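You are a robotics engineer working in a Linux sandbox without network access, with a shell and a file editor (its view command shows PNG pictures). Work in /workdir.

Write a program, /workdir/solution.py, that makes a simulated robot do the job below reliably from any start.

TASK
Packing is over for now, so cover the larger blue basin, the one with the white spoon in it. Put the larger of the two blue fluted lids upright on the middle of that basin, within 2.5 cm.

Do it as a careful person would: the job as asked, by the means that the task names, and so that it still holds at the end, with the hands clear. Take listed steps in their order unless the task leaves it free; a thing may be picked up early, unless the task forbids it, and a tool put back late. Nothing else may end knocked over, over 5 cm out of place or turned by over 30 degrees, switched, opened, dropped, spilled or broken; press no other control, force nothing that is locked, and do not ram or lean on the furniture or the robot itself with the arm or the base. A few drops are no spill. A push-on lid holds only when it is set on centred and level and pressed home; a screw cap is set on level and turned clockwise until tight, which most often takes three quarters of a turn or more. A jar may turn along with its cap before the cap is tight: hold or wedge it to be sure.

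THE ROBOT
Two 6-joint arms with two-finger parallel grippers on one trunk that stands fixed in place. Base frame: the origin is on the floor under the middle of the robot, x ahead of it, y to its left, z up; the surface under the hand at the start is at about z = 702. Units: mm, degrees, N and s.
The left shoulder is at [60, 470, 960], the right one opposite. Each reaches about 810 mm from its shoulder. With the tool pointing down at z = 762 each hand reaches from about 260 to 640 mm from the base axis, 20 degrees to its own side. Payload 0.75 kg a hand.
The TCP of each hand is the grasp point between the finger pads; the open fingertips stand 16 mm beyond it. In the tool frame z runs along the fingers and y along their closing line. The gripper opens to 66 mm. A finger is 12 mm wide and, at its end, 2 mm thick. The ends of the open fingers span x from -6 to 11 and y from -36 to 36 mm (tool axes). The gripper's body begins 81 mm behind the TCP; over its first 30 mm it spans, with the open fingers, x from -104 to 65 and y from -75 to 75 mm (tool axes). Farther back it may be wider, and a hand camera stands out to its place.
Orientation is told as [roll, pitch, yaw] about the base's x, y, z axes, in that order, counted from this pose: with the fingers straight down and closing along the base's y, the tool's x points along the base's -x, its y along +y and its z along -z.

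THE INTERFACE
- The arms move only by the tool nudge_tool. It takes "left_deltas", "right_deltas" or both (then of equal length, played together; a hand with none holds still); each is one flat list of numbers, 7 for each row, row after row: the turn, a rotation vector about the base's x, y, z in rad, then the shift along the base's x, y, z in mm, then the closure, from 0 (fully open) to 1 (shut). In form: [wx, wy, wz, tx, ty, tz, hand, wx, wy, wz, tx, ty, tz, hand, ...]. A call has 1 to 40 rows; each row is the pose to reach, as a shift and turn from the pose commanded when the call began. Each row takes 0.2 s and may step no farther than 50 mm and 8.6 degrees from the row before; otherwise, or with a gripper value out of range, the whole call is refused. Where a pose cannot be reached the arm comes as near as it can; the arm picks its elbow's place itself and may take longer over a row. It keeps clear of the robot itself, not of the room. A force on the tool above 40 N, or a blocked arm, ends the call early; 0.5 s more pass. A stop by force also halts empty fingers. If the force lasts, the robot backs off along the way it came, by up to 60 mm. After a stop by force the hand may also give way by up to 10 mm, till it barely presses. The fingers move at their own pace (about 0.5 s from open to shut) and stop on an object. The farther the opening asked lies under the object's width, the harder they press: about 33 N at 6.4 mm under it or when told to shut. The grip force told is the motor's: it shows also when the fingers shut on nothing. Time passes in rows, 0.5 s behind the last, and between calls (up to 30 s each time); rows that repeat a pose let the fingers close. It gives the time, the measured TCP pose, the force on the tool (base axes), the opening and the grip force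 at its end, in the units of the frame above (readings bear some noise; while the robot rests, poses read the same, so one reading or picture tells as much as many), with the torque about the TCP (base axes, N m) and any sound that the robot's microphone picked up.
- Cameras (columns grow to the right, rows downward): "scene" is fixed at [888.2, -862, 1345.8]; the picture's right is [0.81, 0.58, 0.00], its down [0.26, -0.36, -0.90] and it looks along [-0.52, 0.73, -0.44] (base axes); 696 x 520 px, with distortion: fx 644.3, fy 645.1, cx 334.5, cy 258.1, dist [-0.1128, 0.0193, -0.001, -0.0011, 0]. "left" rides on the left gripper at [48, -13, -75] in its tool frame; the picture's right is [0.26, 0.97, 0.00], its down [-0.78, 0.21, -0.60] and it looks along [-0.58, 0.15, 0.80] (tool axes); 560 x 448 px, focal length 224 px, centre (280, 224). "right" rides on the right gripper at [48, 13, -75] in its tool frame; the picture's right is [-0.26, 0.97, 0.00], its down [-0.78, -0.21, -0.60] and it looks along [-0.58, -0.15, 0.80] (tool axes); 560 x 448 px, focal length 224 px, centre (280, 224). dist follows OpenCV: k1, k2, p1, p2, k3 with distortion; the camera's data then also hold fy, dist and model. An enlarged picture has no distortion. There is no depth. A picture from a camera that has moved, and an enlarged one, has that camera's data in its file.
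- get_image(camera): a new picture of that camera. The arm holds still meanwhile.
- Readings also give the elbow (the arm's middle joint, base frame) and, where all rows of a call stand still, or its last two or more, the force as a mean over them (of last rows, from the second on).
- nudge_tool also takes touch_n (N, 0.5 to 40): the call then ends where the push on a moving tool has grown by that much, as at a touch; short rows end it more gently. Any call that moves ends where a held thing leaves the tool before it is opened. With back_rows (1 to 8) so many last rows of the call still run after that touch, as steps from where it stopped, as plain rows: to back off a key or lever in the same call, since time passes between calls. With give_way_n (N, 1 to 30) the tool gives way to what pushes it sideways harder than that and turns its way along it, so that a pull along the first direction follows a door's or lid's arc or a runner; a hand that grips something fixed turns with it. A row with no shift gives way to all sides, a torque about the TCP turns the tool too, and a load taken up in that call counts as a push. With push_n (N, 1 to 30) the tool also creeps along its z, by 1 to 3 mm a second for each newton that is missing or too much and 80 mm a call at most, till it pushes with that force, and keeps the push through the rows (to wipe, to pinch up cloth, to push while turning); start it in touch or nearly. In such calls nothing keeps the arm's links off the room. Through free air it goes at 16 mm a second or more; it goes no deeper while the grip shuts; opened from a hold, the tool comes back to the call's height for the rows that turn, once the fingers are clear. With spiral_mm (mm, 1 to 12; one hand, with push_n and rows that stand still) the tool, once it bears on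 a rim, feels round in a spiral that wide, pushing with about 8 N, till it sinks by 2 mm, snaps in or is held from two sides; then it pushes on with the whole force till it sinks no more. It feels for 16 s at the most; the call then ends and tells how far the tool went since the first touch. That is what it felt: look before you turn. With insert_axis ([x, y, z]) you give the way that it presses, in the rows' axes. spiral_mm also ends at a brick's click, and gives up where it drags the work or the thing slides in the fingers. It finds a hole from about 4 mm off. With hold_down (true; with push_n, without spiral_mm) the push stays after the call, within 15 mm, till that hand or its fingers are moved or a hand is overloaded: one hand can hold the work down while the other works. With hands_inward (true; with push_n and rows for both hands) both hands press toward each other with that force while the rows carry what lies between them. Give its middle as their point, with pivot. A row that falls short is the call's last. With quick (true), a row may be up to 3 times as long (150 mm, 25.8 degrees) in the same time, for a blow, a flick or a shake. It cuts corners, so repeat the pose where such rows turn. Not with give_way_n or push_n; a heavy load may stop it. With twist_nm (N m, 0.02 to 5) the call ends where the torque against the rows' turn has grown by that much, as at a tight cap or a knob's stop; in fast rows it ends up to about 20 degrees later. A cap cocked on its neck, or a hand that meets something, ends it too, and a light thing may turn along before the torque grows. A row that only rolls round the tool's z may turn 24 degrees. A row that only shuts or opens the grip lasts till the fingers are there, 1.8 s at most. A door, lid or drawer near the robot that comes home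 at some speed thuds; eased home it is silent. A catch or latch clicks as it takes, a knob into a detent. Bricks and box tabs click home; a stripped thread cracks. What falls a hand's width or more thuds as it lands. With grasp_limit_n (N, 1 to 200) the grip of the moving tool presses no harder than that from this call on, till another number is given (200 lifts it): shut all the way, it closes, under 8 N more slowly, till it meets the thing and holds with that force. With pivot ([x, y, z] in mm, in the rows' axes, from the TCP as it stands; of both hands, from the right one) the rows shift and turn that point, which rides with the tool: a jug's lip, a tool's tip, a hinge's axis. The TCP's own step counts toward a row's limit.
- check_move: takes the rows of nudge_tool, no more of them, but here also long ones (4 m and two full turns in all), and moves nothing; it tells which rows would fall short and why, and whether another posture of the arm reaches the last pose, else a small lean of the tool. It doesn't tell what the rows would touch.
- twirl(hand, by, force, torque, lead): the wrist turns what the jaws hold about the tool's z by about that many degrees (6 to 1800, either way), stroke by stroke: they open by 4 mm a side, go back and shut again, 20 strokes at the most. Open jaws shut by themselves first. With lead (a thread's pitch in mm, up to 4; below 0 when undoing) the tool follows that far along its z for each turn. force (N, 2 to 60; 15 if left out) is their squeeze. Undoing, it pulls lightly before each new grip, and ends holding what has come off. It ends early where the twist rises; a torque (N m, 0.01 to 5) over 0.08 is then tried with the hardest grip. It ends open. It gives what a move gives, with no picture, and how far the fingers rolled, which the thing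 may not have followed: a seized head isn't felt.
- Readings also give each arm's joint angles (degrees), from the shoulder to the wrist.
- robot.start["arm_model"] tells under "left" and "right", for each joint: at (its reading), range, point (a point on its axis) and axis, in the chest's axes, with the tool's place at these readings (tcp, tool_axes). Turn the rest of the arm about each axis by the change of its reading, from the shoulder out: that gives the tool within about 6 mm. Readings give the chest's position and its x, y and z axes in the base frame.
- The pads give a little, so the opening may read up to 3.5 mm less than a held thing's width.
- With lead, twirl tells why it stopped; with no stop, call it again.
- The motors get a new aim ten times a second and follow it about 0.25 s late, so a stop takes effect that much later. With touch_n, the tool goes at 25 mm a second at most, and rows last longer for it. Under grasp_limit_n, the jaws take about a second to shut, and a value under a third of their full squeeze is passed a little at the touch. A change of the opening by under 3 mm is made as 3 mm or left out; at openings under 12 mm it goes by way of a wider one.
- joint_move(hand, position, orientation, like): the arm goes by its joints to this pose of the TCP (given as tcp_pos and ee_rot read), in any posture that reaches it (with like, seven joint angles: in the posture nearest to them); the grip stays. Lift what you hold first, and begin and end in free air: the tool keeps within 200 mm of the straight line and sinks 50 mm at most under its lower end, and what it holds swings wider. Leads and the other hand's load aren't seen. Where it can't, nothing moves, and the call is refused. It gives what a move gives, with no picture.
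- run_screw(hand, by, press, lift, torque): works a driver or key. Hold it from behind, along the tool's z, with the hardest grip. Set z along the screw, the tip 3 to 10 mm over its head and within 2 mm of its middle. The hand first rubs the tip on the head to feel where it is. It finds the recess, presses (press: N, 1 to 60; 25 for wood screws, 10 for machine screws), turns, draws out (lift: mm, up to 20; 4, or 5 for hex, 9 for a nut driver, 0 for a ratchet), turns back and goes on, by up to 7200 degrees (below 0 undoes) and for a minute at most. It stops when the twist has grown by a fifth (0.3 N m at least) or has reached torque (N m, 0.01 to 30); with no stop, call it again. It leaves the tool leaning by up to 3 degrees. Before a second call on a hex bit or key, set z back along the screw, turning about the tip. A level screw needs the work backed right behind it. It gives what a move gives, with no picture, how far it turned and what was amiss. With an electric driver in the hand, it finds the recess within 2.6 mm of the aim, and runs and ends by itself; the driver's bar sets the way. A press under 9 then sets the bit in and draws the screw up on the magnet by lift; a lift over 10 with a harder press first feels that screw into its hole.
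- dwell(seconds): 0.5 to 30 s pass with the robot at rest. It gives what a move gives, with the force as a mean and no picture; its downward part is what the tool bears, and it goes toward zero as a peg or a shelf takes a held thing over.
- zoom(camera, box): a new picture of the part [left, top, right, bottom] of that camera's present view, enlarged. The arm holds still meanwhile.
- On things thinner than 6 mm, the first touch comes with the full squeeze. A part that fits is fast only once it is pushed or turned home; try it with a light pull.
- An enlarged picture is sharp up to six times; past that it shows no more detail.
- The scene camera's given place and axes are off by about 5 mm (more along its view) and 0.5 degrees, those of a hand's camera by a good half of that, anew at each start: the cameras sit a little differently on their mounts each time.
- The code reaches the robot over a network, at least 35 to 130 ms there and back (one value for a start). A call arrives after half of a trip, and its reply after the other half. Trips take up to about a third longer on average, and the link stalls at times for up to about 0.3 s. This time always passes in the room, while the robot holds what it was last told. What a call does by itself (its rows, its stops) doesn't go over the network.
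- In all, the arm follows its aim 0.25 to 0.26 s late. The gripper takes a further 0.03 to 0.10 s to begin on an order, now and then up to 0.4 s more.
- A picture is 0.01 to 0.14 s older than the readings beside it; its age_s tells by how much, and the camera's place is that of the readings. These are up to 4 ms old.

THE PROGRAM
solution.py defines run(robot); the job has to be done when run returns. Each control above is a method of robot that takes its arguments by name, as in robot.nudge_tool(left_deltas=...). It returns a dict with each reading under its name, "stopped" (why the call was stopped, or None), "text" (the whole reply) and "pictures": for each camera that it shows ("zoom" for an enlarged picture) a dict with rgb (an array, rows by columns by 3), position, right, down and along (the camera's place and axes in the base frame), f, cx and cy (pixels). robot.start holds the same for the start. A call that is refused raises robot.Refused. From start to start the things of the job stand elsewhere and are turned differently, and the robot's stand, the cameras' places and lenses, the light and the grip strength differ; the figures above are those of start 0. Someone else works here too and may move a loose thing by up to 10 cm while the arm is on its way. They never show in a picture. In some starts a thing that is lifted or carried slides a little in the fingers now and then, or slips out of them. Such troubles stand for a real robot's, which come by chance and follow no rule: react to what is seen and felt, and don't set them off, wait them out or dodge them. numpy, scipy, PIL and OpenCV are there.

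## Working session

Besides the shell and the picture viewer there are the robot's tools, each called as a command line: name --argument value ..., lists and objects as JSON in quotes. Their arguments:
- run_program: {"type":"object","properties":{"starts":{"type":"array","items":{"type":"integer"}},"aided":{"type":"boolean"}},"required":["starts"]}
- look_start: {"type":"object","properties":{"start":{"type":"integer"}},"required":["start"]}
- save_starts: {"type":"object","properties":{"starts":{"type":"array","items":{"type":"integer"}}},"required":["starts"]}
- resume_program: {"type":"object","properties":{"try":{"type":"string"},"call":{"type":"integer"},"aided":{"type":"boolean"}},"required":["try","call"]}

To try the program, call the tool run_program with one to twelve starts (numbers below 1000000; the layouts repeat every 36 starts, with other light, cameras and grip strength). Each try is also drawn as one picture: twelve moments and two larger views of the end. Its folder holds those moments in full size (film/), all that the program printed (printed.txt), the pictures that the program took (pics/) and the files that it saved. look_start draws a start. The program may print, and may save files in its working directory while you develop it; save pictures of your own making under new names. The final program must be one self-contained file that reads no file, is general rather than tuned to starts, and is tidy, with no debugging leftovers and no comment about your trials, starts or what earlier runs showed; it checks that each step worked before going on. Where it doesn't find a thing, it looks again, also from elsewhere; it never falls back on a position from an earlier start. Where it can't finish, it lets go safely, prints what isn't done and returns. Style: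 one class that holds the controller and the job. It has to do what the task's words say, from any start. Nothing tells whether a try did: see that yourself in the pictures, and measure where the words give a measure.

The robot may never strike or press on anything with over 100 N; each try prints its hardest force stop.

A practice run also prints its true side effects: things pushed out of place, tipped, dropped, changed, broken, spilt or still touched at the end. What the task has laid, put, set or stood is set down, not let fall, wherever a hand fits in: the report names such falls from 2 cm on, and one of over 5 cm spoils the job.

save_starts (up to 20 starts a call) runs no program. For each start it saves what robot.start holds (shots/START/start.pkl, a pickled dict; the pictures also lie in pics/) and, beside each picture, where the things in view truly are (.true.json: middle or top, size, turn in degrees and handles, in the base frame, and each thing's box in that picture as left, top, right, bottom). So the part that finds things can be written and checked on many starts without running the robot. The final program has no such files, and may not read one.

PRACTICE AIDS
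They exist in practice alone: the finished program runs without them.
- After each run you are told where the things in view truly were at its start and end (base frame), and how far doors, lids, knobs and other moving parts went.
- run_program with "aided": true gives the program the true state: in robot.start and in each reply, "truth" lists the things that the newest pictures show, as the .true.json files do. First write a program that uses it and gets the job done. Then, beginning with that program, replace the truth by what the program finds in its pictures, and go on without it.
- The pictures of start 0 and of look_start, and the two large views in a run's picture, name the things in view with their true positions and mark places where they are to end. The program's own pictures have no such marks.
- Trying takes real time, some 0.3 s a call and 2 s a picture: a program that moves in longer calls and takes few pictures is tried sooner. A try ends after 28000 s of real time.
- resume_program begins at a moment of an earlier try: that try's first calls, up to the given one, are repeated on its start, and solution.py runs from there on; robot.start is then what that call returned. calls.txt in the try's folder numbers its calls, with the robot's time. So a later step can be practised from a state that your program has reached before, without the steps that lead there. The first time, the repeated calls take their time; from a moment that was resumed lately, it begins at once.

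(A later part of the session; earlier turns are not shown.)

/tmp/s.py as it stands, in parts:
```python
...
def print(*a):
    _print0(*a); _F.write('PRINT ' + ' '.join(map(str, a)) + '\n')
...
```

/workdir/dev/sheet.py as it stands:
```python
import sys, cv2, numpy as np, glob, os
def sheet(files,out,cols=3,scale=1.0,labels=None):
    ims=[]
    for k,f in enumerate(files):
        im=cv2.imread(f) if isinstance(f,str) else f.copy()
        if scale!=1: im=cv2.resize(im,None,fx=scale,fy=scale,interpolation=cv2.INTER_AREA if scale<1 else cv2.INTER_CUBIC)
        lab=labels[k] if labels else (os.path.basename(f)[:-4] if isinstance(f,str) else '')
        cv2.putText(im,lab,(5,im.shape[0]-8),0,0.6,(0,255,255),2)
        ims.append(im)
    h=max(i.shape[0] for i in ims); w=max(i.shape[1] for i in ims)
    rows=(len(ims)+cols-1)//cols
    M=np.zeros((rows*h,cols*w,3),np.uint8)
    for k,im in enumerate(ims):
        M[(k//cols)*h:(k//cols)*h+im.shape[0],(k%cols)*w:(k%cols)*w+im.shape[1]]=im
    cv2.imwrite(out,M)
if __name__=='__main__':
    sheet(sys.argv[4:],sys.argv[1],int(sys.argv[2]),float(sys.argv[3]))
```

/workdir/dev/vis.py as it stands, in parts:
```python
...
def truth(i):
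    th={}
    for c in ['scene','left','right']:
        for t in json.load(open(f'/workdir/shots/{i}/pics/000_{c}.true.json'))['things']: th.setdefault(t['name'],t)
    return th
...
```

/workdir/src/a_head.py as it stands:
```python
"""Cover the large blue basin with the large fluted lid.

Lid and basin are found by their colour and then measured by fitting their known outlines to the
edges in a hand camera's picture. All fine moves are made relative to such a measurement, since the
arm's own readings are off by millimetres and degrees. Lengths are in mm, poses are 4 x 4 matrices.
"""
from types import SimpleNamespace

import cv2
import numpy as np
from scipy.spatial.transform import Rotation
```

```bash
cd /workdir && cat src/d_arm.py src/e_job.py
```

```text
# ------------------------------------------------------------------------------------------ arms

HANDS = ("left", "right")
JOINTS = [0, 1, 3, 4, 5, 6]  # the readings also list a joint that never moves
SLACK = np.radians([0.17, 1.1, 0.5, 0.08, 0.25, 0.17])  # how far friction lets each joint trail its aim
ELBOW_BEND = np.radians(40)  # a straighter arm is too near the end of its reach
FINGERS_DOWN = np.diag([-1.0, 1.0, -1.0])


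def arm_chain(start, hand):
    model = start["arm_model"][hand]
    chest = frame(start["chest position"], np.array(start["chest axes"]).T)
    tool = frame(model["tcp"], Rotation.from_matrix(np.array(model["tool_axes"]).T).as_matrix())
    at, limits, points, axes = (np.array(model[key], float)[JOINTS] for key in ("at", "range", "point", "axis"))
    limits = np.radians(limits + (5, -5))
    limits[2, 0] = ELBOW_BEND
    return SimpleNamespace(at=np.radians(at), limits=limits, points=place(chest, points),
                           axes=unit(axes @ chest[:3, :3].T), tool=frame(chest[:3, 3]) @ tool)


def forward(chain, angles):
    """The tool's pose at these joint angles, and how it changes with each of them."""
    link, axes, points = np.eye(4), [], []
    for axis, point, rotation in zip(chain.axes, chain.points, turn(chain.axes * (angles - chain.at)[:, None])):
        axes.append(link[:3, :3] @ axis)
        points.append(place(link, point))
        link = link @ about(point, rotation)
    tool = link @ chain.tool
    return tool, np.hstack([np.cross(axes, tool[:3, 3] - points), axes]).T


def inverse(chain, goal, angles):
    """Joint angles that put the tool at the goal, from the given ones on; None if there are none."""
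    for _ in range(25):
        tool, jacobian = forward(chain, angles)
        step = np.linalg.lstsq(jacobian, difference(tool, goal), rcond=None)[0]
        angles = angles + step / max(1.0, np.abs(step).max() / 0.35)
        if np.abs(step).max() < 1e-5:
            return angles
    return None


def within_reach(chain, goal):
    shoulder = chain.points[1]
    wrist = goal[:3, 3] - np.linalg.norm(chain.tool[:3, 3] - chain.points[4]) * goal[:3, 2]
    if np.linalg.norm(wrist - shoulder) > np.linalg.norm(np.diff(chain.points[[1, 2, 4]], axis=0), axis=1).sum():
        return False
    angles = inverse(chain, goal, chain.at)
    return angles is not None and bool(np.all((angles > chain.limits[:, 0]) & (angles < chain.limits[:, 1])))


def pointing(position, yaw, lean=0.0):
    """A tool pose with the fingers down, then leant about their closing line to point toward yaw."""
    return frame(position, turn(UP * yaw) @ turn((0, -lean, 0)) @ FINGERS_DOWN)


def backed(tool, distance):
    return tool @ frame((0, 0, -distance))


# ------------------------------------------------------------------------------------------- job

WORK_AREA = (200, 720, -850, 850)
SHELF_X = 172.0  # the robot's own shelf overhangs the table up to here
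GRIP_Z = 52.0  # of the TCP over the lid's foot, with the fingertips just over the dome
PAD_X = 3.0  # the middle of the fingertips in the tool's frame
LOOK_FROM = {"lid": 230.0, "basin": 260.0}
CARRY_GAP = 35.0
TRIES = 8


def grip_pose(yaw, lean):
    """The tool in the lid's frame while it holds the knob."""
    return pointing((0, 0, GRIP_Z - 16), yaw, lean) @ frame((-PAD_X, 0, -16))


def aligned(pose, yaw):
    """Of a thing's two like poses, half a turn apart, the one nearer to this yaw."""
    return pose if np.cos(yaw_of(pose) - yaw) >= 0 else pose @ level_pose(0, 0, 0, np.pi)


def raised(pose, height):
    return shifted(pose, UP * height)


def trusted(fit):
    return fit.share > 0.7 and fit.count >= 40 and fit.spread < 3.0


class CoverJob:
    """Drives the arms and cameras, and covers the basin with them."""

    def __init__(self, robot):
        self.robot = robot
        self.reading = robot.start
        self.chains = {hand: arm_chain(robot.start, hand) for hand in HANDS}
        self.closure = dict.fromkeys(HANDS, 0.0)
        self.trail = {hand: np.zeros(6) for hand in HANDS}  # how far each joint is behind its aim
        self.skew = {hand: np.eye(3) for hand in HANDS}  # turns the hand's read axes to its true ones
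        self.lid = self.basin = None

    # ---- moving

    def read_tool(self, hand):
        axes = Rotation.from_euler("xyz", self.reading[f"{hand}_ee_rot"], degrees=True).as_matrix()
        return frame(self.reading[f"{hand}_tcp_pos"], axes @ FINGERS_DOWN)

    def tool(self, hand):
        read = self.read_tool(hand)
        return frame(read[:3, 3], self.skew[hand] @ read[:3, :3])

    def angles(self, hand):
        near = np.radians(self.reading[f"{hand}_joint angles"])[JOINTS]
        exact = inverse(self.chains[hand], self.read_tool(hand), near)
        return near if exact is None else exact

    def opening(self, hand):
        return self.reading[f"{hand}_opening"]

    def send(self, hand, steps):
        rows = [float(value) for step in steps for value in (*step[3:], *step[:3], self.closure[hand])]
        self.reading = self.robot.nudge_tool(**{f"{hand}_deltas": rows})
        if self.reading["stopped"]:
            raise RuntimeError(f"the {hand} arm was stopped: {self.reading['stopped']}")

    def glide(self, hand, goal, pace):
        """One straight move to a goal as it would be read, with each joint led by its slack."""
        chain, angles = self.chains[hand], self.angles(hand)
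        start, trail = self.read_tool(hand), self.trail[hand]
        way = difference(start, goal)
        count = int(np.ceil(1.5 * max(np.linalg.norm(way[:3]) / pace, np.linalg.norm(way[3:]) / 0.09, 1)))
        aims, lead = [forward(chain, angles + trail)[0]], trail
        shares = np.minimum(np.arange(1, count + 3) / count, 1)
        for share in shares * shares * (3 - 2 * shares):
            following = inverse(chain, stepped(start, share * way), angles)
            if following is None:
                raise RuntimeError(f"the {hand} arm cannot reach that far")
            lead = np.where(np.abs(following - angles) > 3e-4, np.sign(following - angles) * SLACK, lead)
            angles, trail = following, trail + np.clip(lead - trail, -SLACK, SLACK)
            aims.append(forward(chain, angles + trail)[0])
        for first in range(0, len(aims) - 1, 40):
            self.send(hand, [difference(aims[first], aim) for aim in aims[first + 1:first + 41]])
        self.trail[hand] = np.clip(angles + trail - self.angles(hand), -SLACK, SLACK)

    def move(self, hand, goal, tolerance=6.0, pace=25.0):
        """Bring the tool to the goal, correcting until it is within tolerance (mm)."""
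        goal = frame(goal[:3, 3], self.skew[hand].T @ goal[:3, :3])
        for _ in range(5):
            error = difference(self.read_tool(hand), goal)
            if max(np.linalg.norm(error[:3]), 120 * np.linalg.norm(error[3:])) < tolerance:
                return
            self.glide(hand, goal, pace)
        if np.linalg.norm(difference(self.read_tool(hand), goal)[:3]) > tolerance + 10:
            raise RuntimeError(f"the {hand} hand does not get to its goal")

    def set_fingers(self, hand, closure):
        self.closure[hand] = closure
        self.send(hand, np.zeros((4, 6)))

    def park(self, hand):
        side = 1 if hand == "left" else -1
        self.move(hand, pointing((340, 440 * side, 1030), -0.5 * side), tolerance=40)

    def take_turn(self, hand):
        """Clear the other hand out of this one's way."""
        self.park(HANDS[1 - HANDS.index(hand)])

    # ---- seeing

    def look(self, camera, pictures=None):
        picture = (pictures or self.robot.get_image(camera=camera)["pictures"])[camera]
        if camera not in HANDS:
            return make_view(picture)
        view = make_view(picture, finger_outlines(camera, self.opening(camera)))
        view.pose = about(self.tool(camera)[:3, 3], self.skew[camera]) @ view.pose
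        return view

    def level_by(self, hand, pose):
        """Learn the hand's true lean from a thing that stands level, and give that thing's true pose."""
        fix = turn(np.cross(pose[:3, 2], UP))
        self.skew[hand] = fix @ self.skew[hand]
        return about(self.tool(hand)[:3, 3], fix) @ pose

    def go_above(self, pose, distance):
        """Bring the better placed hand's camera over a thing, with the thing across its picture."""
        target = pose[:3, 3] + 50 * UP
        hands = sorted(HANDS, key=lambda hand: np.linalg.norm(self.chains[hand].points[1] - target))
        for lean in np.radians([0, 10, 20, 30, 40]):
            for hand in hands:
                outward = target - self.chains[hand].points[1]
                side = -1 if hand == "left" else 1
                across = yaw_of(aligned(pose @ level_pose(0, 0, 0, side * np.radians(70)), side * 0.9))
                for yaw in (across, np.arctan2(outward[1], outward[0])):
                    post = backed(pointing(target, yaw, lean), distance)
                    if self.reaches(hand, post):
                        self.take_turn(hand)
                        self.move(hand, post, tolerance=15)
                        return hand
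        return None

    def measure(self, view, shape, guess):
        """Fit a thing that stands on the table at the guess, or failing that within 13 cm of it."""
        x, y = guess[:2, 3]
        fit = fit_edges(view, shape, guess)
        if trusted(fit):
            return fit.pose
        for _, near in search_table(view, shape, (x - 130, x + 130, y - 130, y + 130)):
            fit = fit_edges(view, shape, near)
            if trusted(fit):
                return aligned(fit.pose, yaw_of(guess))
        return None

    def inspect(self, shape, guess):
        """Look at a guess from above; gives the thing's pose if it is the right thing, else None."""
        hand = self.go_above(guess, LOOK_FROM[shape.name])
        if hand is None:
            return None
        pose = self.measure(self.look(hand), shape, guess)
        if pose is None or tilt_of(pose) > 12:
            return None
        pose = self.level_by(hand, pose)
        return pose if abs(pose[2, 3] - TABLE_Z) < 25 else None

    def guesses(self, shape):
        other = (BASIN, self.basin) if shape is LID else None
        found = [entry for camera in ("scene",) + HANDS
                 for entry in search_table(self.look(camera), shape, WORK_AREA, other)]
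        return [pose for score, pose in sorted(found, key=lambda entry: -entry[0]) if score > 0.3]

    def find(self, shape, last):
        if last is not None:
            pose = self.inspect(shape, last)
            if pose is not None:
                return pose
        for guess in self.guesses(shape)[:4]:
            pose = self.inspect(shape, guess)
            if pose is not None:
                return pose
        raise RuntimeError(f"the large {shape.name} was not found")

    # ---- handling the lid

    def choose_grip(self, target):
        """The hand, grip and end pose with which the lid can go from where it lies to the target."""
        options = [(lean + (25 if yaw % 180 == 0 else 0), hand, np.radians(yaw), np.radians(lean))
                   for hand in HANDS for yaw in range(0, 360, 60) for lean in (0, 7, 14, 21, 28)]
        end = aligned(target, yaw_of(self.lid))
        for _, hand, yaw, lean in sorted(options, key=lambda option: option[0]):
            grip = grip_pose(yaw, lean)
            outward = end[:3, 3] + self.lid[:3, 3] - 2 * self.chains[hand].points[1]
            if np.cos(yaw_of(self.lid) + yaw - np.arctan2(outward[1], outward[0])) < 0.3:
                continue
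            top = max(end[2, 3], self.lid[2, 3]) + CARRY_GAP
            poses = [backed(self.lid @ grip, LOOK_FROM["lid"]), self.lid @ grip, backed(end @ grip, 100)]
            poses += [raised(pose, top - pose[2, 3]) @ grip for pose in (self.lid, end)]
            if all(self.reaches(hand, pose) for pose in poses):
                return hand, grip, end
        return None

    def relay_spot(self):
        """A free place on the table beside the basin, on the lid's side, for changing hands."""
        beside = aligned(self.basin, 0.0)
        side = np.sign(place(np.linalg.inv(beside), self.lid[:3, 3])[1])
        x, y, _ = place(beside, np.array([-50, 205 * side, 0]))
        return level_pose(SHELF_X + 145, y, TABLE_Z, yaw_of(beside))

    def pick(self, hand, grip):
        self.take_turn(hand)
        self.move(hand, backed(self.lid @ grip, LOOK_FROM["lid"]), tolerance=15)
        distances, stage = (LOOK_FROM["lid"], 110, 35, 0), 0
        for _ in range(14):
            pose = self.measure(self.look(hand), LID, self.lid)
            if pose is None:
                raise RuntimeError("the lid is no longer under the hand")
            self.lid = self.level_by(hand, pose)
            error = np.linalg.norm(difference(self.tool(hand), backed(self.lid @ grip, distances[stage]))[:3])
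            if stage == 3 and error < 2.0:
                break
            if stage < 3 and error < 5 + 0.2 * distances[stage]:
                stage += 1
            elif stage == 3 and error > 8:
                self.move(hand, backed(self.tool(hand), 35))
                stage = 2
            self.move(hand, backed(self.lid @ grip, distances[stage]), 1.2 if stage == 3 else 3.0, pace=15)
        else:
            raise RuntimeError("the fingers could not be brought round the knob")
        self.glide(hand, self.unskewed(hand, self.lid @ frame((0, 0, -5)) @ grip), 5)
        self.set_fingers(hand, 1.0)
        if abs(self.opening(hand) - KNOB_WIDTH) > 6:
            raise RuntimeError("the fingers missed the knob")
        return np.linalg.inv(self.tool(hand)) @ self.lid

    def held_lid(self, hand, view, held):
        fit = fit_edges(view, LID, self.tool(hand) @ held, reach=10, doubt=(4, 5))
        return np.linalg.inv(self.tool(hand)) @ fit.pose if fit.share > 0.6 else held

    def carry(self, hand, held, pose, tolerance=4.0):
        self.move(hand, pose @ np.linalg.inv(held), tolerance, pace=14)

    def shift_lid(self):
        seat = raised(self.basin, RIM_Z)
        plan = self.choose_grip(seat)
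        onto_basin = plan is not None
        plan = plan or self.choose_grip(self.relay_spot())
        if plan is None:
            raise RuntimeError("neither hand can carry the lid from where it lies")
        hand, grip, end = plan
        held = self.pick(hand, grip)
        start = raised(self.lid, 20)
        self.carry(hand, held, start)
        held = self.held_lid(hand, self.look(hand), held)
        start[0, 3] += max(0, SHELF_X + 20 - place(start, LID.points)[:, 0].min())
        self.carry(hand, held, start)
        self.carry(hand, held, raised(start, end[2, 3] + CARRY_GAP - start[2, 3]))
        held = self.held_lid(hand, self.look(hand), held)
        other = HANDS[1 - HANDS.index(hand)]
        for gap in (CARRY_GAP, 14):
            self.carry(hand, held, raised(end, gap), 2.0)
            held = self.held_lid(hand, self.look(hand), held)
            if onto_basin:
                self.move(other, self.watch_post(other), 25)
                view = self.look(other)
                self.robot.zoom(camera=other, box=[175, 20, 385, 188])
                fit = fit_edges(view, BASIN, self.basin, reach=16, lid=self.tool(hand) @ held)
                fit_edges(view, LID, fit.pose @ np.linalg.inv(self.basin) @ self.tool(hand) @ held, reach=6, doubt=(10, 3))
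        self.glide(hand, self.unskewed(hand, raised(end, -8) @ np.linalg.inv(held)), 5)
        self.set_fingers(hand, 0.0)
        self.lid = end
        self.move(hand, backed(self.tool(hand), 100), 15)
        return onto_basin

    def reaches(self, hand, goal):
        return within_reach(self.chains[hand], self.unskewed(hand, goal))

    def watch_post(self, hand):
        side = 1 if hand == "left" else -1
        for distance, lean in ((400, 45), (450, 50), (520, 55), (600, 60)):
            post = backed(pointing(self.basin[:3, 3] + RIM_Z * UP, yaw_of(aligned(self.basin, 0)) - side * np.pi / 2,
                                   np.radians(lean)), distance)
            if self.reaches(hand, post):
                return post

    def unskewed(self, hand, goal):
        return frame(goal[:3, 3], self.skew[hand].T @ goal[:3, :3])

    def run(self):
        for _ in range(3):
            self.basin = self.find(BASIN, self.basin)
            self.lid = self.find(LID, self.lid)
            if self.shift_lid():
                break
        hand = self.go_above(self.basin, 200)
        view = self.look(hand)
        fit = fit_edges(view, BASIN, self.basin)
        fit_edges(view, LID, raised(fit.pose, RIM_Z - 3), reach=4, creases=4)
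        self.robot.zoom(camera=hand, box=[140, 0, 420, 224])


def run(robot):
    CoverJob(robot).run()
```

```bash
cd /workdir && cat dev/debug.py; ls dev; cat dev/ov.py dev/ov2.py dev/vis.py; ls runs 2>/dev/null | head -30
```

```text
# ==== debug wrapper (dev builds only)
import pickle as _pk, traceback as _tb
np.set_printoptions(precision=1, suppress=True, linewidth=200)
_LOG = []
def _show(p):
    return f'{p[:3,3]} yaw {np.degrees(yaw_of(p)):.1f} tilt {np.degrees(turn_between(level_pose(0,0,0,yaw_of(p)),p))[:2]}'
_fit0 = fit_edges
def fit_edges(view, shape, guess, **kw):
    r = _fit0(view, shape, guess, **kw)
    k = getattr(view, 'index', -1)
    _LOG.append(('fit', k, shape.name, guess, kw, vars(r)))
    _F.write(f'  fit v{k} {shape.name} {_show(r.pose)} d {np.linalg.norm(r.pose[:3,3]-guess[:3,3]):.1f} sh {r.share:.2f} n {r.count} sp {r.spread:.1f} in {r.inner:.2f}\n')
    return r
_mv0 = make_view
def make_view(picture, covered=()):
    v = _mv0(picture, covered); v.picture = picture; v.covered = covered
    return v
_look0 = CoverJob.look
def _look(self, camera, *a, **k):
    v = _look0(self, camera, *a, **k)
    v.index = sum(e[0] == 'view' for e in _LOG)
    ok, png = cv2.imencode('.png', np.asarray(v.picture['rgb']))
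    _LOG.append(('view', v.index, camera, dict(v.picture, rgb=png), v.covered, v.pose.copy(), self.tool(camera) if camera in HANDS else None))
    _F.write(f'look v{v.index} {camera} t {self.reading["clock"]}\n')
    return v
CoverJob.look = _look
_glide0 = CoverJob.glide
def _glide(self, hand, goal, *a, **k):
    e0 = difference(self.read_tool(hand), goal); q0 = self.angles(hand); tr0 = self.trail[hand].copy()
    try:
        return _glide0(self, hand, goal, *a, **k)
    finally:
        e = difference(self.read_tool(hand), goal); qg = inverse(self.chains[hand], goal, q0)
        if qg is not None:
            _LOG.append(('glide', hand, q0, tr0, qg, self.angles(hand), self.closure[hand]))
        _F.write(f'    glide {hand} to {goal[:3,3]} way {e0[:3]} err {e[:3]} {np.degrees(e[3:])} F {self.reading[hand+"_wrist_force"]} op {self.opening(hand)} {self.reading["stopped"] or ""}\n')
CoverJob.glide = _glide
def _trace(name):
    f0 = getattr(CoverJob, name, None)
    if f0 is None: return
    def f(self, *a, **k):
        _F.write(f'> {name} {[x if isinstance(x,(str,float,int)) else getattr(x,"name","") for x in a]}\n')
        r = f0(self, *a, **k)
        _F.write(f'< {name} {_show(r) if isinstance(r,np.ndarray) and r.shape==(4,4) else r if isinstance(r,(bool,str,type(None))) else ""} op {self.opening("left")} {self.opening("right")}\n')
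        return r
    setattr(CoverJob, name, f)
for _n in 'find inspect pick shift_lid set_fingers held_lid let_go set_down find_lid covered'.split(): _trace(_n)
_print0 = print
def print(*a):
    _print0(*a); _F.write('PRINT ' + ' '.join(map(str, a)) + '\n')
_run0 = run
def run(robot):
    global _F
    _F = open('trace.txt', 'w'); del _LOG[:]
    try:
        _run0(robot)
    except Exception:
        print(_tb.format_exc()[-700:])
    finally:
        _F.close(); _pk.dump(_LOG, open('log.pkl', 'wb'))
base.py
bc.npy
bx.npy
debug.py
e1.py
e2.py
e3.py
geo.py
geo2.py
geo3.py
kin.py
m0.png
m1.png
m2.png
mont.py
ov.py
ov2.py
reach.py
sheet.py
stats.py
summ.py
t1.py
t2.py
t3.py
t4.py
t5.py
t6.py
t7.py
t8.py
t9.py
vis.py
"""python3 ov.py run [views...]: overlays of the last fits in each view"""
import sys,pickle,glob; sys.path.insert(0,'/workdir/dev')
from vis import *
def load(run):
    d=(glob.glob(f'/workdir/runs/{run}')+glob.glob(f'/workdir/runs/{run}*'))[0]
    return pickle.load(open(d+'/log.pkl','rb'))
def view_of(e):
    p=dict(e[3]); p['rgb']=cv2.imdecode(p['rgb'],1)
    v=make_view(p,e[4]); v.pose=e[5].copy(); v.tool=e[6]; v.camera=e[2]; return v
if __name__=='__main__':
    L=load(sys.argv[1]); want=[int(a) for a in sys.argv[2:]]
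    out=[];lab=[]
    for e in L:
        if e[0]=='view' and (e[1] in want or not want):
            v=view_of(e); fits={f[2]:f for f in L if f[0]=='fit' and f[1]==e[1]}
            s=1.15 if len(want)>4 or not want else 1.6
            if e[2]=='scene': s*=.8
            out.append(draw(v,[(LID if n=='lid' else BASIN,f[5]['pose']) for n,f in fits.items()],s,fits['basin'][4].get('lid') if 'basin' in fits else None)); lab.append(str(e[1]))
    sheet(out,'/workdir/dev/m0.png',2 if 0<len(want)<=4 else 3,1,lab)
"""python3 ov2.py cols scale run:view ..."""
from ov import *
out=[];lab=[]
for a in sys.argv[3:]:
    r,ks=a.split(':'); L=load(r)
    V=[e for e in L if e[0]=='view']
    for k in ks.split(','):
        e=V[int(k)]; v=view_of(e); fits={}
        for f in L:
            if f[0]=='fit' and f[1]==e[1] and (f[2] not in fits or f[5]['share']*f[5]['count']>fits[f[2]][5]['share']*fits[f[2]][5]['count']): fits[f[2]]=f
        s=float(sys.argv[2])*(.8 if e[2]=='scene' else 1)
        out.append(draw(v,[(LID if n=='lid' else BASIN,f[5]['pose']) for n,f in fits.items()],s,fits['basin'][4].get('lid') if 'basin' in fits else None)); lab.append(f'{r}:{e[1]}')
sheet(out,'/workdir/dev/m0.png',int(sys.argv[1]),1,lab)
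import pickle, json, sys, time
sys.path.insert(0,'/workdir/dev')
exec(open('/workdir/src/a_head.py').read()+open('/workdir/src/b_geom.py').read()+open('/workdir/src/c_vision.py').read())
from sheet import sheet
np.set_printoptions(precision=1,suppress=True,linewidth=200)
def truth(i):
    th={}
    for c in ['scene','left','right']:
        for t in json.load(open(f'/workdir/shots/{i}/pics/000_{c}.true.json'))['things']: th.setdefault(t['name'],t)
    return th
def fingers(c,opening=66):
    if c not in('left','right'): return ()
    P=FINGERS_OPEN if opening>55 else FINGERS_SHUT
    return [[(x if c=='left' else 559-x,y) for x,y in p] for p in P]
def draw(view,items,s=2,lid=None):
    im=cv2.resize(np.clip(view.rgb[:,:,::-1]*(0.75+0.35*view.clear[...,None]),0,255).astype('u1'),None,fx=s,fy=s,interpolation=cv2.INTER_CUBIC)
    for shape,pose in items:
        P,D,o=visible_edges(view,shape,pose,lid)
        for u,k in zip(project(view,P),o):
            cv2.circle(im,tuple(int(round(a*16)) for a in (u+.5)*s-.5),14,((0,255,255) if shape is LID else (0,0,255)) if k else (255,0,255),-1,cv2.LINE_AA,4)
    return im
003_start0
004_start2
005_start12
005_start31
005_start9
006_start9
007_start0
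007_start11
007_start14
007_start21
007_start26
007_start3
007_start33
007_start7
```

View /workdir/start0/pics/000_scene.png

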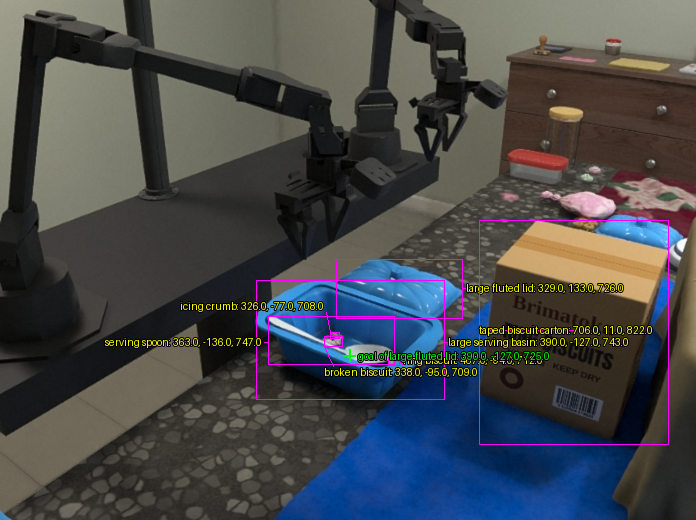

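```bash
cd /workdir && ls runs/007_start33 runs/007_start33/* | head -60; cat runs/007_start33/trace.txt | cut -c1-190; cat dev/t4.py dev/t8.py dev/t9.py
```

```text
runs/007_start33/calls.txt
runs/007_start33/film.png
runs/007_start33/log.pkl
runs/007_start33/printed.txt
runs/007_start33/solution.py
runs/007_start33/trace.txt

runs/007_start33:
calls.txt
film
film.png
log.pkl
pics
printed.txt
solution.py
trace.txt

runs/007_start33/film:
00_0s.png
01_0s.png
02_15s.png
03_15s.png
04_22s.png
05_33s.png
06_40s.png
07_57s.png
08_66s.png
09_72s.png
10_85s.png
11_87s.png

runs/007_start33/pics:
000_left.json
000_left.png
000_right.json
000_right.png
000_scene.json
000_scene.png
001_scene.json
001_scene.png
002_left.json
002_left.png
003_right.json
003_right.png
008_left.json
008_left.png
009_scene.json
009_scene.png
010_left.json
010_left.png
011_right.json
011_right.png
014_left.json
014_left.png
016_left.json
016_left.png
021_left.json
021_left.png
025_left.json
025_left.png
> find ['basin', '']
look v0 scene t 0.0
look v1 left t 0.0
look v2 right t 0.0
> inspect ['basin', '']
    glide right to [ 340. -440. 1030.] way [  50.7 -450.7   50.2] err [  0.2  -0.3 -11.8] [-1.5 -0.6  0.3] F [-0.1, 0.6, -7.4] op 66.0 
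    glide left to [ 337.   74. 1012.] way [  19.3 -404.2   44. ] err [-1.7  0.6 10.1] [-0.9 -0.7 -0.1] F [-11.8, 16.8, -6.3] op 66.0 
look v3 left t 15.1
  fit v3 basin [330.6  53.9 706.9] yaw 2.6 tilt [-2.6  1.7] d 21.7 sh 0.98 n 138 sp 0.5 in 1.00
< inspect [339.1  67.1 706.2] yaw 2.7 tilt [-0.  0.] op 66.0 66.0
< find [339.1  67.1 706.2] yaw 2.7 tilt [-0.  0.] op 66.0 66.0
> find ['lid', '']
look v4 scene t 15.1
look v5 left t 15.1
look v6 right t 15.1
> inspect ['lid', '']
    glide left to [245. 432. 982.] way [-93.7 358.6 -19.9] err [ 3.2 -0.1 -1.7] [ 0.4 -0.3 -0. ] F [8.6, -2.0, 1.4] op 66.0 
look v7 left t 22.0
  fit v7 lid [284.8 404.  705.5] yaw 3.1 tilt [-0.1 -1.8] d 48.7 sh 0.74 n 128 sp 1.0 in 0.47
< inspect [276.  404.3 704.2] yaw 3.1 tilt [-0. -0.] op 66.0 66.0
< find [276.  404.3 704.2] yaw 3.1 tilt [-0. -0.] op 66.0 66.0
> shift_lid []
> pick ['left', '']
    glide left to [277.6 401.8 986.2] way [ 35.8 -30.3   2.5] err [-1.2 -0.4  2.1] [-0.1 -0.5  0.3] F [-9.3, 3.4, -3.0] op 66.0 
look v8 left t 24.1
  fit v8 lid [272.  402.8 703.6] yaw 3.3 tilt [-0.1  0. ] d 4.3 sh 0.84 n 131 sp 0.6 in 0.60
    glide left to [273.7 400.8 865.6] way [  -5.1   -1.4 -118.5] err [ 3.1 -0.4  2.5] [-0.3 -0.9  0.3] F [0.6, 0.3, 7.7] op 66.0 
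    glide left to [273.7 400.8 865.6] way [ 3.1 -0.4  2.5] err [-1.9  0.9 -2.2] [ 0.5  0.8 -0.5] F [1.8, -1.7, -8.1] op 66.0 
    glide left to [273.7 400.8 865.6] way [-1.9  0.9 -2.2] err [-0.6  0.3  1.7] [-0.1 -0.1  0.2] F [-8.5, 3.8, -0.5] op 66.0 
look v9 left t 30.4
  fit v9 lid [273.1 406.5 703.1] yaw 4.3 tilt [ 0.6 -0. ] d 3.4 sh 0.96 n 121 sp 0.3 in 0.54
    glide left to [274.7 402.4 790.1] way [  0.4   1.9 -73.8] err [ 4.7 -1.1  1.7] [ 0.  -0.5  0.4] F [1.8, -1.6, 7.2] op 66.0 
    glide left to [274.7 402.4 790.1] way [ 4.7 -1.1  1.7] err [ 2.1 -0.7  0.8] [-0.4 -0.6 -0.2] F [-9.0, 3.6, 2.9] op 66.0 
look v10 left t 34.6
  fit v10 lid [274.  408.3 703.1] yaw 4.9 tilt [ 0.7 -0.1] d 3.6 sh 0.97 n 100 sp 0.2 in 0.54
    glide left to [275.6 404.8 755.1] way [  3.    1.7 -34.2] err [ 1.1 -0.6 -0.3] [ 0.  -0.3  0. ] F [-8.6, 1.0, 6.1] op 66.0 
    glide left to [275.6 404.8 755.1] way [ 1.1 -0.6 -0.3] err [-0.4  0.5  1. ] [-0.1  0.2 -0.1] F [-3.5, 3.4, 5.3] op 66.0 
look v11 left t 38.0
  fit v11 lid [274.5 408.3 702.6] yaw 5.1 tilt [0.5 0. ] d 1.3 sh 0.98 n 49 sp 0.2 in 0.38
    glide left to [276.2 405.4 749.6] way [ 0.2  1.1 -4.5] err [-0.8  1.2 -2.7] [0.1 0.5 0.1] F [-12.3, 2.8, 27.4] op 66.0 
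> set_fingers ['left', 1.0]
< set_fingers None op 25.2 66.0
< pick [ 6.  -2.8 49.6] yaw 120.3 tilt [  90.7 -155.1] op 25.2 66.0
    glide left to [279.7 404.9 772.2] way [ 0.  0. 20.] err [ 2.1 -1.5  1.1] [-0.3 -0.2  0.1] F [-1.2, 1.8, -13.1] op 25.2 
look v12 left t 43.0
> held_lid ['left', '', '']
  fit v12 lid [278.  412.  720.8] yaw 4.9 tilt [0.2 0.2] d 6.2 sh 0.98 n 48 sp 0.3 in 0.37
< held_lid [ 4.5  3.2 50.3] yaw 120.4 tilt [  91.  -155.1] op 25.2 66.0
    glide left to [312.4 402.5 772.8] way [34.8 -3.9  1.7] err [3.1 0.2 2.5] [ 0.  -0.7 -0. ] F [-9.9, 1.1, 2.6] op 25.2 
    glide left to [312.4 402.5 874.5] way [  3.1   0.2 104.2] err [-0.   0.2  0.9] [ 0.   0.2 -0. ] F [1.4, -1.4, -11.5] op 25.2 
look v13 left t 48.4
> held_lid ['left', '', '']
  fit v13 lid [311.9 407.9 823.8] yaw 5.1 tilt [-0.  -0.5] d 1.2 sh 0.98 n 47 sp 0.3 in 0.31
< held_lid [ 5.3  2.4 49.8] yaw 120.5 tilt [  91.2 -155. ] op 25.2 66.0
    glide left to [339.8  61.5 874. ] way [  27.4 -340.8    0.4] err [ 0.2 -2.1 11.4] [-1.3 -0.6  0.1] F [-9.6, 14.6, -0.6] op 25.2 
    glide left to [339.8  61.5 874. ] way [ 0.2 -2.1 11.4] err [ 1.4 -2.6 12.7] [-1.4 -0.8  0.2] F [10.4, -13.9, -3.7] op 25.2 
    glide left to [339.8  61.5 874. ] way [ 1.4 -2.6 12.7] err [-0.8  1.7 -0.6] [ 0.2  0.2 -0.2] F [1.7, -1.2, -7.9] op 25.2 
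look v14 left t 59.8
> held_lid ['left', '', '']
  fit v14 lid [339.9  65.5 824.9] yaw 2.8 tilt [-0.7 -0.5] d 0.4 sh 0.94 n 46 sp 0.3 in 0.19
< held_lid [ 5.6  2.5 49.6] yaw 120.5 tilt [-91.2 154.8] op 25.2 66.0
    glide right to [ 352.2 -215.4 1072. ] way [ 12.1 225.   25.7] err [-3.9  0.1  7.7] [ 0.4 -0.9  0. ] F [-10.7, -5.2, -2.7] op 66.0 
look v15 right t 65.6
  fit v15 basin [346.1  63.  708.2] yaw 2.2 tilt [ 0.8 -3.7] d 8.3 sh 0.94 n 122 sp 1.2 in 0.98
  fit v15 lid [338.9  71.5 823.9] yaw 0.9 tilt [ 1.2 -4.9] d 14.5 sh 0.72 n 93 sp 1.5 in 0.52
    glide left to [340.2  60.7 852.8] way [ -0.7   2.2 -24.5] err [ 0.2 -1.9  0.8] [-0.1 -0.1 -0.2] F [1.6, -2.9, 5.1] op 25.2 
    glide left to [340.2  60.7 852.8] way [ 0.2 -1.9  0.8] err [ 1.3 -1.1  1.4] [-0.3 -0.2  0.2] F [-8.7, 11.0, 0.2] op 25.2 
    glide left to [340.2  60.7 852.8] way [ 1.3 -1.1  1.4] err [-2.1  2.2 -2.9] [ 0.4  0.3 -0.3] F [0.5, -0.5, -6.3] op 25.2 
    glide left to [340.2  60.7 852.8] way [-2.1  2.2 -2.9] err [-0.3  0.6  0.2] [ 0.3 -0.1  0. ] F [10.1, -15.4, -2.5] op 25.2 
look v16 left t 71.9
> held_lid ['left', '', '']
  fit v16 lid [342.8  65.9 804.8] yaw 3.2 tilt [-1.5  1.2] d 3.9 sh 0.84 n 43 sp 0.4 in 0.27
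< held_lid [ 3.5  5.2 47.8] yaw 120.0 tilt [-89.2 154.6] op 25.2 66.0
look v17 right t 71.9
  fit v17 basin [346.3  62.  708.8] yaw 2.7 tilt [-0.8 -3.1] d 9.2 sh 0.85 n 119 sp 1.3 in 0.09
  fit v17 lid [339.5  74.2 799.4] yaw 2.4 tilt [ 1.1 -3.7] d 15.4 sh 0.75 n 97 sp 2.0 in 0.43
    glide left to [335.8  60.1 828.8] way [ -4.7  -0.  -23.8] err [-1.6  0.9 -7. ] [ 0.8  0.2 -0.1] F [4.8, -2.7, 12.2] op 25.3 
> set_fingers ['left', 0.0]
< set_fingers None op 64.8 66.0
    glide left to [337.4  59.7 934. ] way [-3.3 -1.6 99.9] err [4.5 2.7 5.9] [-0.7 -0.7  0.1] F [1.3, -0.9, -7.8] op 65.5 
< shift_lid True op 65.5 66.0
    glide right to [ 340. -440. 1030.] way [ -17.4 -225.7  -35.4] err [ 0.2 -0.6  6.5] [-0.3 -1.3 -0.1] F [-11.9, -0.8, -6.6] op 66.0 
    glide left to [339.1  67.1 956.2] way [ 5.9 11.  25.7] err [0.8 1.8 0.4] [-0.3 -0.5 -0.1] F [0.0, -1.0, -7.6] op 65.5 
look v18 left t 86.1
  fit v18 basin [322.6  56.  706.1] yaw 2.6 tilt [-1.3  1.5] d 19.9 sh 1.00 n 119 sp 0.4 in 0.97
  fit v18 lid [323.9  58.5 788.9] yaw 3.0 tilt [-1.7  0.8] d 3.9 sh 0.92 n 121 sp 0.3 in 0.42
import sys,pickle,time; sys.path.insert(0,'/workdir')
from vis import truth
from solution import *
for i in range(36):
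    s=pickle.load(open(f'/workdir/shots/{i}/start.pkl','rb')); T=truth(i)
    j=CoverJob(SimpleNamespace(start=s))
    j.lid=level_pose(*T['large fluted lid']['centre'][:2],702,0); j.basin=level_pose(*T['large serving basin']['centre'][:2],702,0)
    def d(p):
        if p is None: return None
        z=p[1][:3,2]; return p[0],round(np.degrees(np.arctan2(p[1][0,1]*-1,p[1][1,1]))),round(np.degrees(np.arccos(-z[2])))
    t=time.time(); p=j.choose_grip(raised(j.basin,83)); o=[d(p)]
    if p is None:
        r=j.relay_spot(); o+=[r[:2,3],d(j.choose_grip(r))]; j.lid=r; o+=[d(j.choose_grip(raised(j.basin,83)))]
    sys.stdout.write(f'{i} {o} {time.time()-t:.1f}\n')
from ov import *
import os
def show(p): return None if p is None else f'{p[:3,3]} yaw {np.degrees(yaw_of(p)):.1f} tilt {tilt_of(p):.1f}'
for r,k in [('007_start33',18),('007_start14',19),('007_start33',7),('007_start26',7),('007_start33',3),('007_start21',8),('007_start0',8)]:
    L=load(r); e=[e for e in L if e[0]=='view'][k]; v=view_of(e)
    t=time.time(); p=find_lid_by_knob(v); t=time.time()-t
    print(r,k,show(p),f'{t:.1f}s',[show(f[5]['pose']) for f in L if f[0]=='fit' and f[1]==k and f[2]=='lid'][:1])
    if p is not None: f=fit_edges(v,LID,p,3); print('    ',f.share,f.count,f.inner)
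for d in sorted(glob.glob('/workdir/runs/00[67]*')):
    L=load(os.path.basename(d)); views={e[1]:e for e in L if e[0]=='view'}
    for f in L:
        if f[0]=='fit' and f[2]=='basin' and f[1]==3: print(d[-12:],holds_spoon(view_of(views[3]),f[5]['pose']),end=' ')
from ov import *
import os
# per-part offsets of creases in trusted views
acc={}
for d in sorted(glob.glob('/workdir/runs/00[67]*')):
    L=load(os.path.basename(d)); views={e[1]:e for e in L if e[0]=='view'}
    for f in L:
        if f[0]=='fit' and f[5]['share']>0.93 and f[5]['count']>75:
            shape=LID if f[2]=='lid' else BASIN
            v=view_of(views[f[1]]); r=fit_edges(v,shape,f[5]['pose'],3); pose=r.pose
            P,D,o=visible_edges(v,shape,pose); px,n=image_normals(v,P,D); off,w=find_edges(v,px,n,o,3)
            loc=place(np.linalg.inv(pose),P); mm=((P-v.pose[:3,3])@v.pose[:3,2])/224
            acc.setdefault((f[2],'inner'),[]).append(r.inner)
            for l,oo,a,ww,m in zip(loc,o,off,w,mm):
                k='outer' if oo else 'recess' if shape is BASIN else 'base' if l[2]<5 else 'knob' if l[2]>40 else 'groove'
                if k in('base','recess','outer'): k+='_x' if abs(l[0])>108 else '_y'
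                acc.setdefault((f[2],k),[]).append((a*m,ww,abs(a)<1 and ww>.05))
for k,a in sorted(acc.items()):
    a=np.array(a)
    print(k,np.round(np.percentile(a,[0,25,50]),2).tolist() if a.ndim==1 else (len(a),np.round(np.percentile(a[a[:,1]>.05,0],[25,50,75]),2).tolist(),a[:,1].mean().round(2),a[:,2].mean().round(2)))
```

```bash
cd /workdir/dev && cat > t10.py <<'E'
from vis import *
seen={}
for i in range(36):
    T=truth(i)
    for k,t in T.items(): seen.setdefault(k,[]).append(t)
    l,b,c=T['large fluted lid'],T['large serving basin'],T.get('taped biscuit carton')
    print(i,np.round(l['centre'][:2]),np.round(b['centre'][:2]),c and (np.round(c['centre'][:2]),np.round(c['size']),c.get('turn')), l.get('turn'), b.get('turn'))
for k,v in seen.items():
    C=np.array([t['centre'] for t in v if 'centre' in t])
    if len(C): print(k,len(v),v[0].get('size'),C.min(0),C.max(0))
E
python3 t10.py
```

```text
0 [329. 133.] [ 390. -127.] (array([706.,  11.]), array([185., 205., 229.]), None) None None
1 [320.  70.] [ 390. -157.] (array([706.,  11.]), array([185., 205., 229.]), None) None None
2 [315. 283.] [ 337. -120.] (array([706., -39.]), array([185., 205., 229.]), None) None None
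3 [336. 272.] [ 340. -157.] (array([656.,  11.]), array([185., 205., 229.]), None) None None
4 [369. 165.] [ 440. -153.] (array([756.,  11.]), array([185., 205., 229.]), None) None None
5 [306. 196.] [ 390. -163.] (array([706.,  11.]), array([185., 205., 229.]), None) None None
6 [368.  19.] [ 390. -201.] (array([706., -39.]), array([185., 205., 229.]), None) None None
7 [424. 198.] [440. -18.] (array([756., -39.]), array([185., 205., 229.]), None) None None
8 [344. 390.] [390.  54.] (array([706., -39.]), array([185., 205., 229.]), None) None None
9 [350. 316.] [390.  -8.] (array([706., -39.]), array([185., 205., 229.]), None) None None
10 [320. 140.] [ 390. -142.] None None None
11 [305. -81.] [ 390. -321.] (array([706., -89.]), array([185., 205., 229.]), None) None None
12 [403. 128.] [374. -70.] None None None
13 [373. 171.] [ 408. -120.] (array([756., -39.]), array([185., 205., 229.]), None) None None
14 [363. 284.] [390.  79.] (array([706., -39.]), array([185., 205., 229.]), None) None None
15 [337. -17.] [ 390. -251.] (array([706., -89.]), array([185., 205., 229.]), None) None None
16 [434. 368.] [440.  -5.] None None None
17 [364. 285.] [390.  19.] (array([706., -39.]), array([185., 205., 229.]), None) None None
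18 [372. 320.] [390. 105.] (array([706.,  11.]), array([185., 205., 229.]), None) None None
19 [347. 277.] [ 390. -137.] (array([706.,  11.]), array([185., 205., 229.]), None) None None
20 [427. -81.] [ 440. -305.] None None None
21 [381.  81.] [ 390. -194.] (array([706.,  11.]), array([185., 205., 229.]), None) None None
22 [308.  42.] [ 340. -159.] (array([656., -39.]), array([185., 205., 229.]), None) None None
23 [389.  73.] [ 440. -179.] (array([756.,  11.]), array([185., 205., 229.]), None) None None
24 [334. 291.] [390. -41.] (array([706.,  11.]), array([185., 205., 229.]), None) None None
25 [294. 330.] [340.  30.] (array([656., -39.]), array([185., 205., 229.]), None) None None
26 [370. 234.] [440. -89.] None None None
27 [323. 281.] [340.  60.] (array([656.,  11.]), array([185., 205., 229.]), None) None None
28 [453. 306.] [ 426. -120.] None None None
29 [366. 276.] [390. -59.] (array([706., -39.]), array([185., 205., 229.]), None) None None
30 [342. -77.] [ 390. -290.] (array([706., -39.]), array([185., 205., 229.]), None) None None
31 [364. -67.] [ 390. -293.] None None None
32 [366. -43.] [ 440. -265.] (array([756.,  11.]), array([185., 205., 229.]), None) None None
33 [272. 405.] [340.  64.] (array([656., -39.]), array([185., 205., 229.]), None) None None
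34 [355.  68.] [ 390. -189.] (array([706., -39.]), array([185., 205., 229.]), None) None None
35 [390. 229.] [ 440. -177.] None None None
large fluted lid 36 [156.0, 232.0, 48.0] [272. -81. 726.] [453. 405. 726.]
large serving basin 36 [191.0, 291.0, 83.0] [ 337. -321.  743.] [440. 105. 743.]
serving spoon 36 [203.0, 65.0, 87.0] [ 310. -330.  747.] [413.  96. 747.]
icing crumb 36 [7.0, 14.0, 4.0] [ 276. -365.  706.] [385. 110. 708.]
broken biscuit 36 [29.0, 26.0, 8.0] [ 285. -289.  709.] [388. 137. 709.]
ring biscuit 36 [34.0, 34.0, 13.0] [ 414. -327.  711.] [517.  99. 712.]
crumpled film bag 20 None [583. 217. 710.] [683. 318. 710.]
taped biscuit carton 28 [185.0, 205.0, 229.0] [656. -89. 822.] [756.  11. 822.]
four-ring packet 9 [67.0, 72.0, 14.0] [503. 627. 714.] [603. 677. 714.]
full carrier bag 9 [128.0, 200.0, 47.0] [447. 725. 731.] [547. 775. 731.]
rubber scrap 6 [23.0, 30.0, 3.0] [685. 467. 709.] [735. 517. 709.]
small fluted lid 5 [128.0, 188.0, 43.0] [630. 653. 730.] [730. 653. 730.]
lid 1 [170.0, 98.0, 17.0] [370. 920. 761.] [370. 920. 761.]
food box 1 [162.0, 90.0, 61.0] [370. 920. 732.] [370. 920. 732.]
small serving basin 1 [163.0, 244.0, 68.0] [ 420. -750.  736.] [ 420. -750.  736.]
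```

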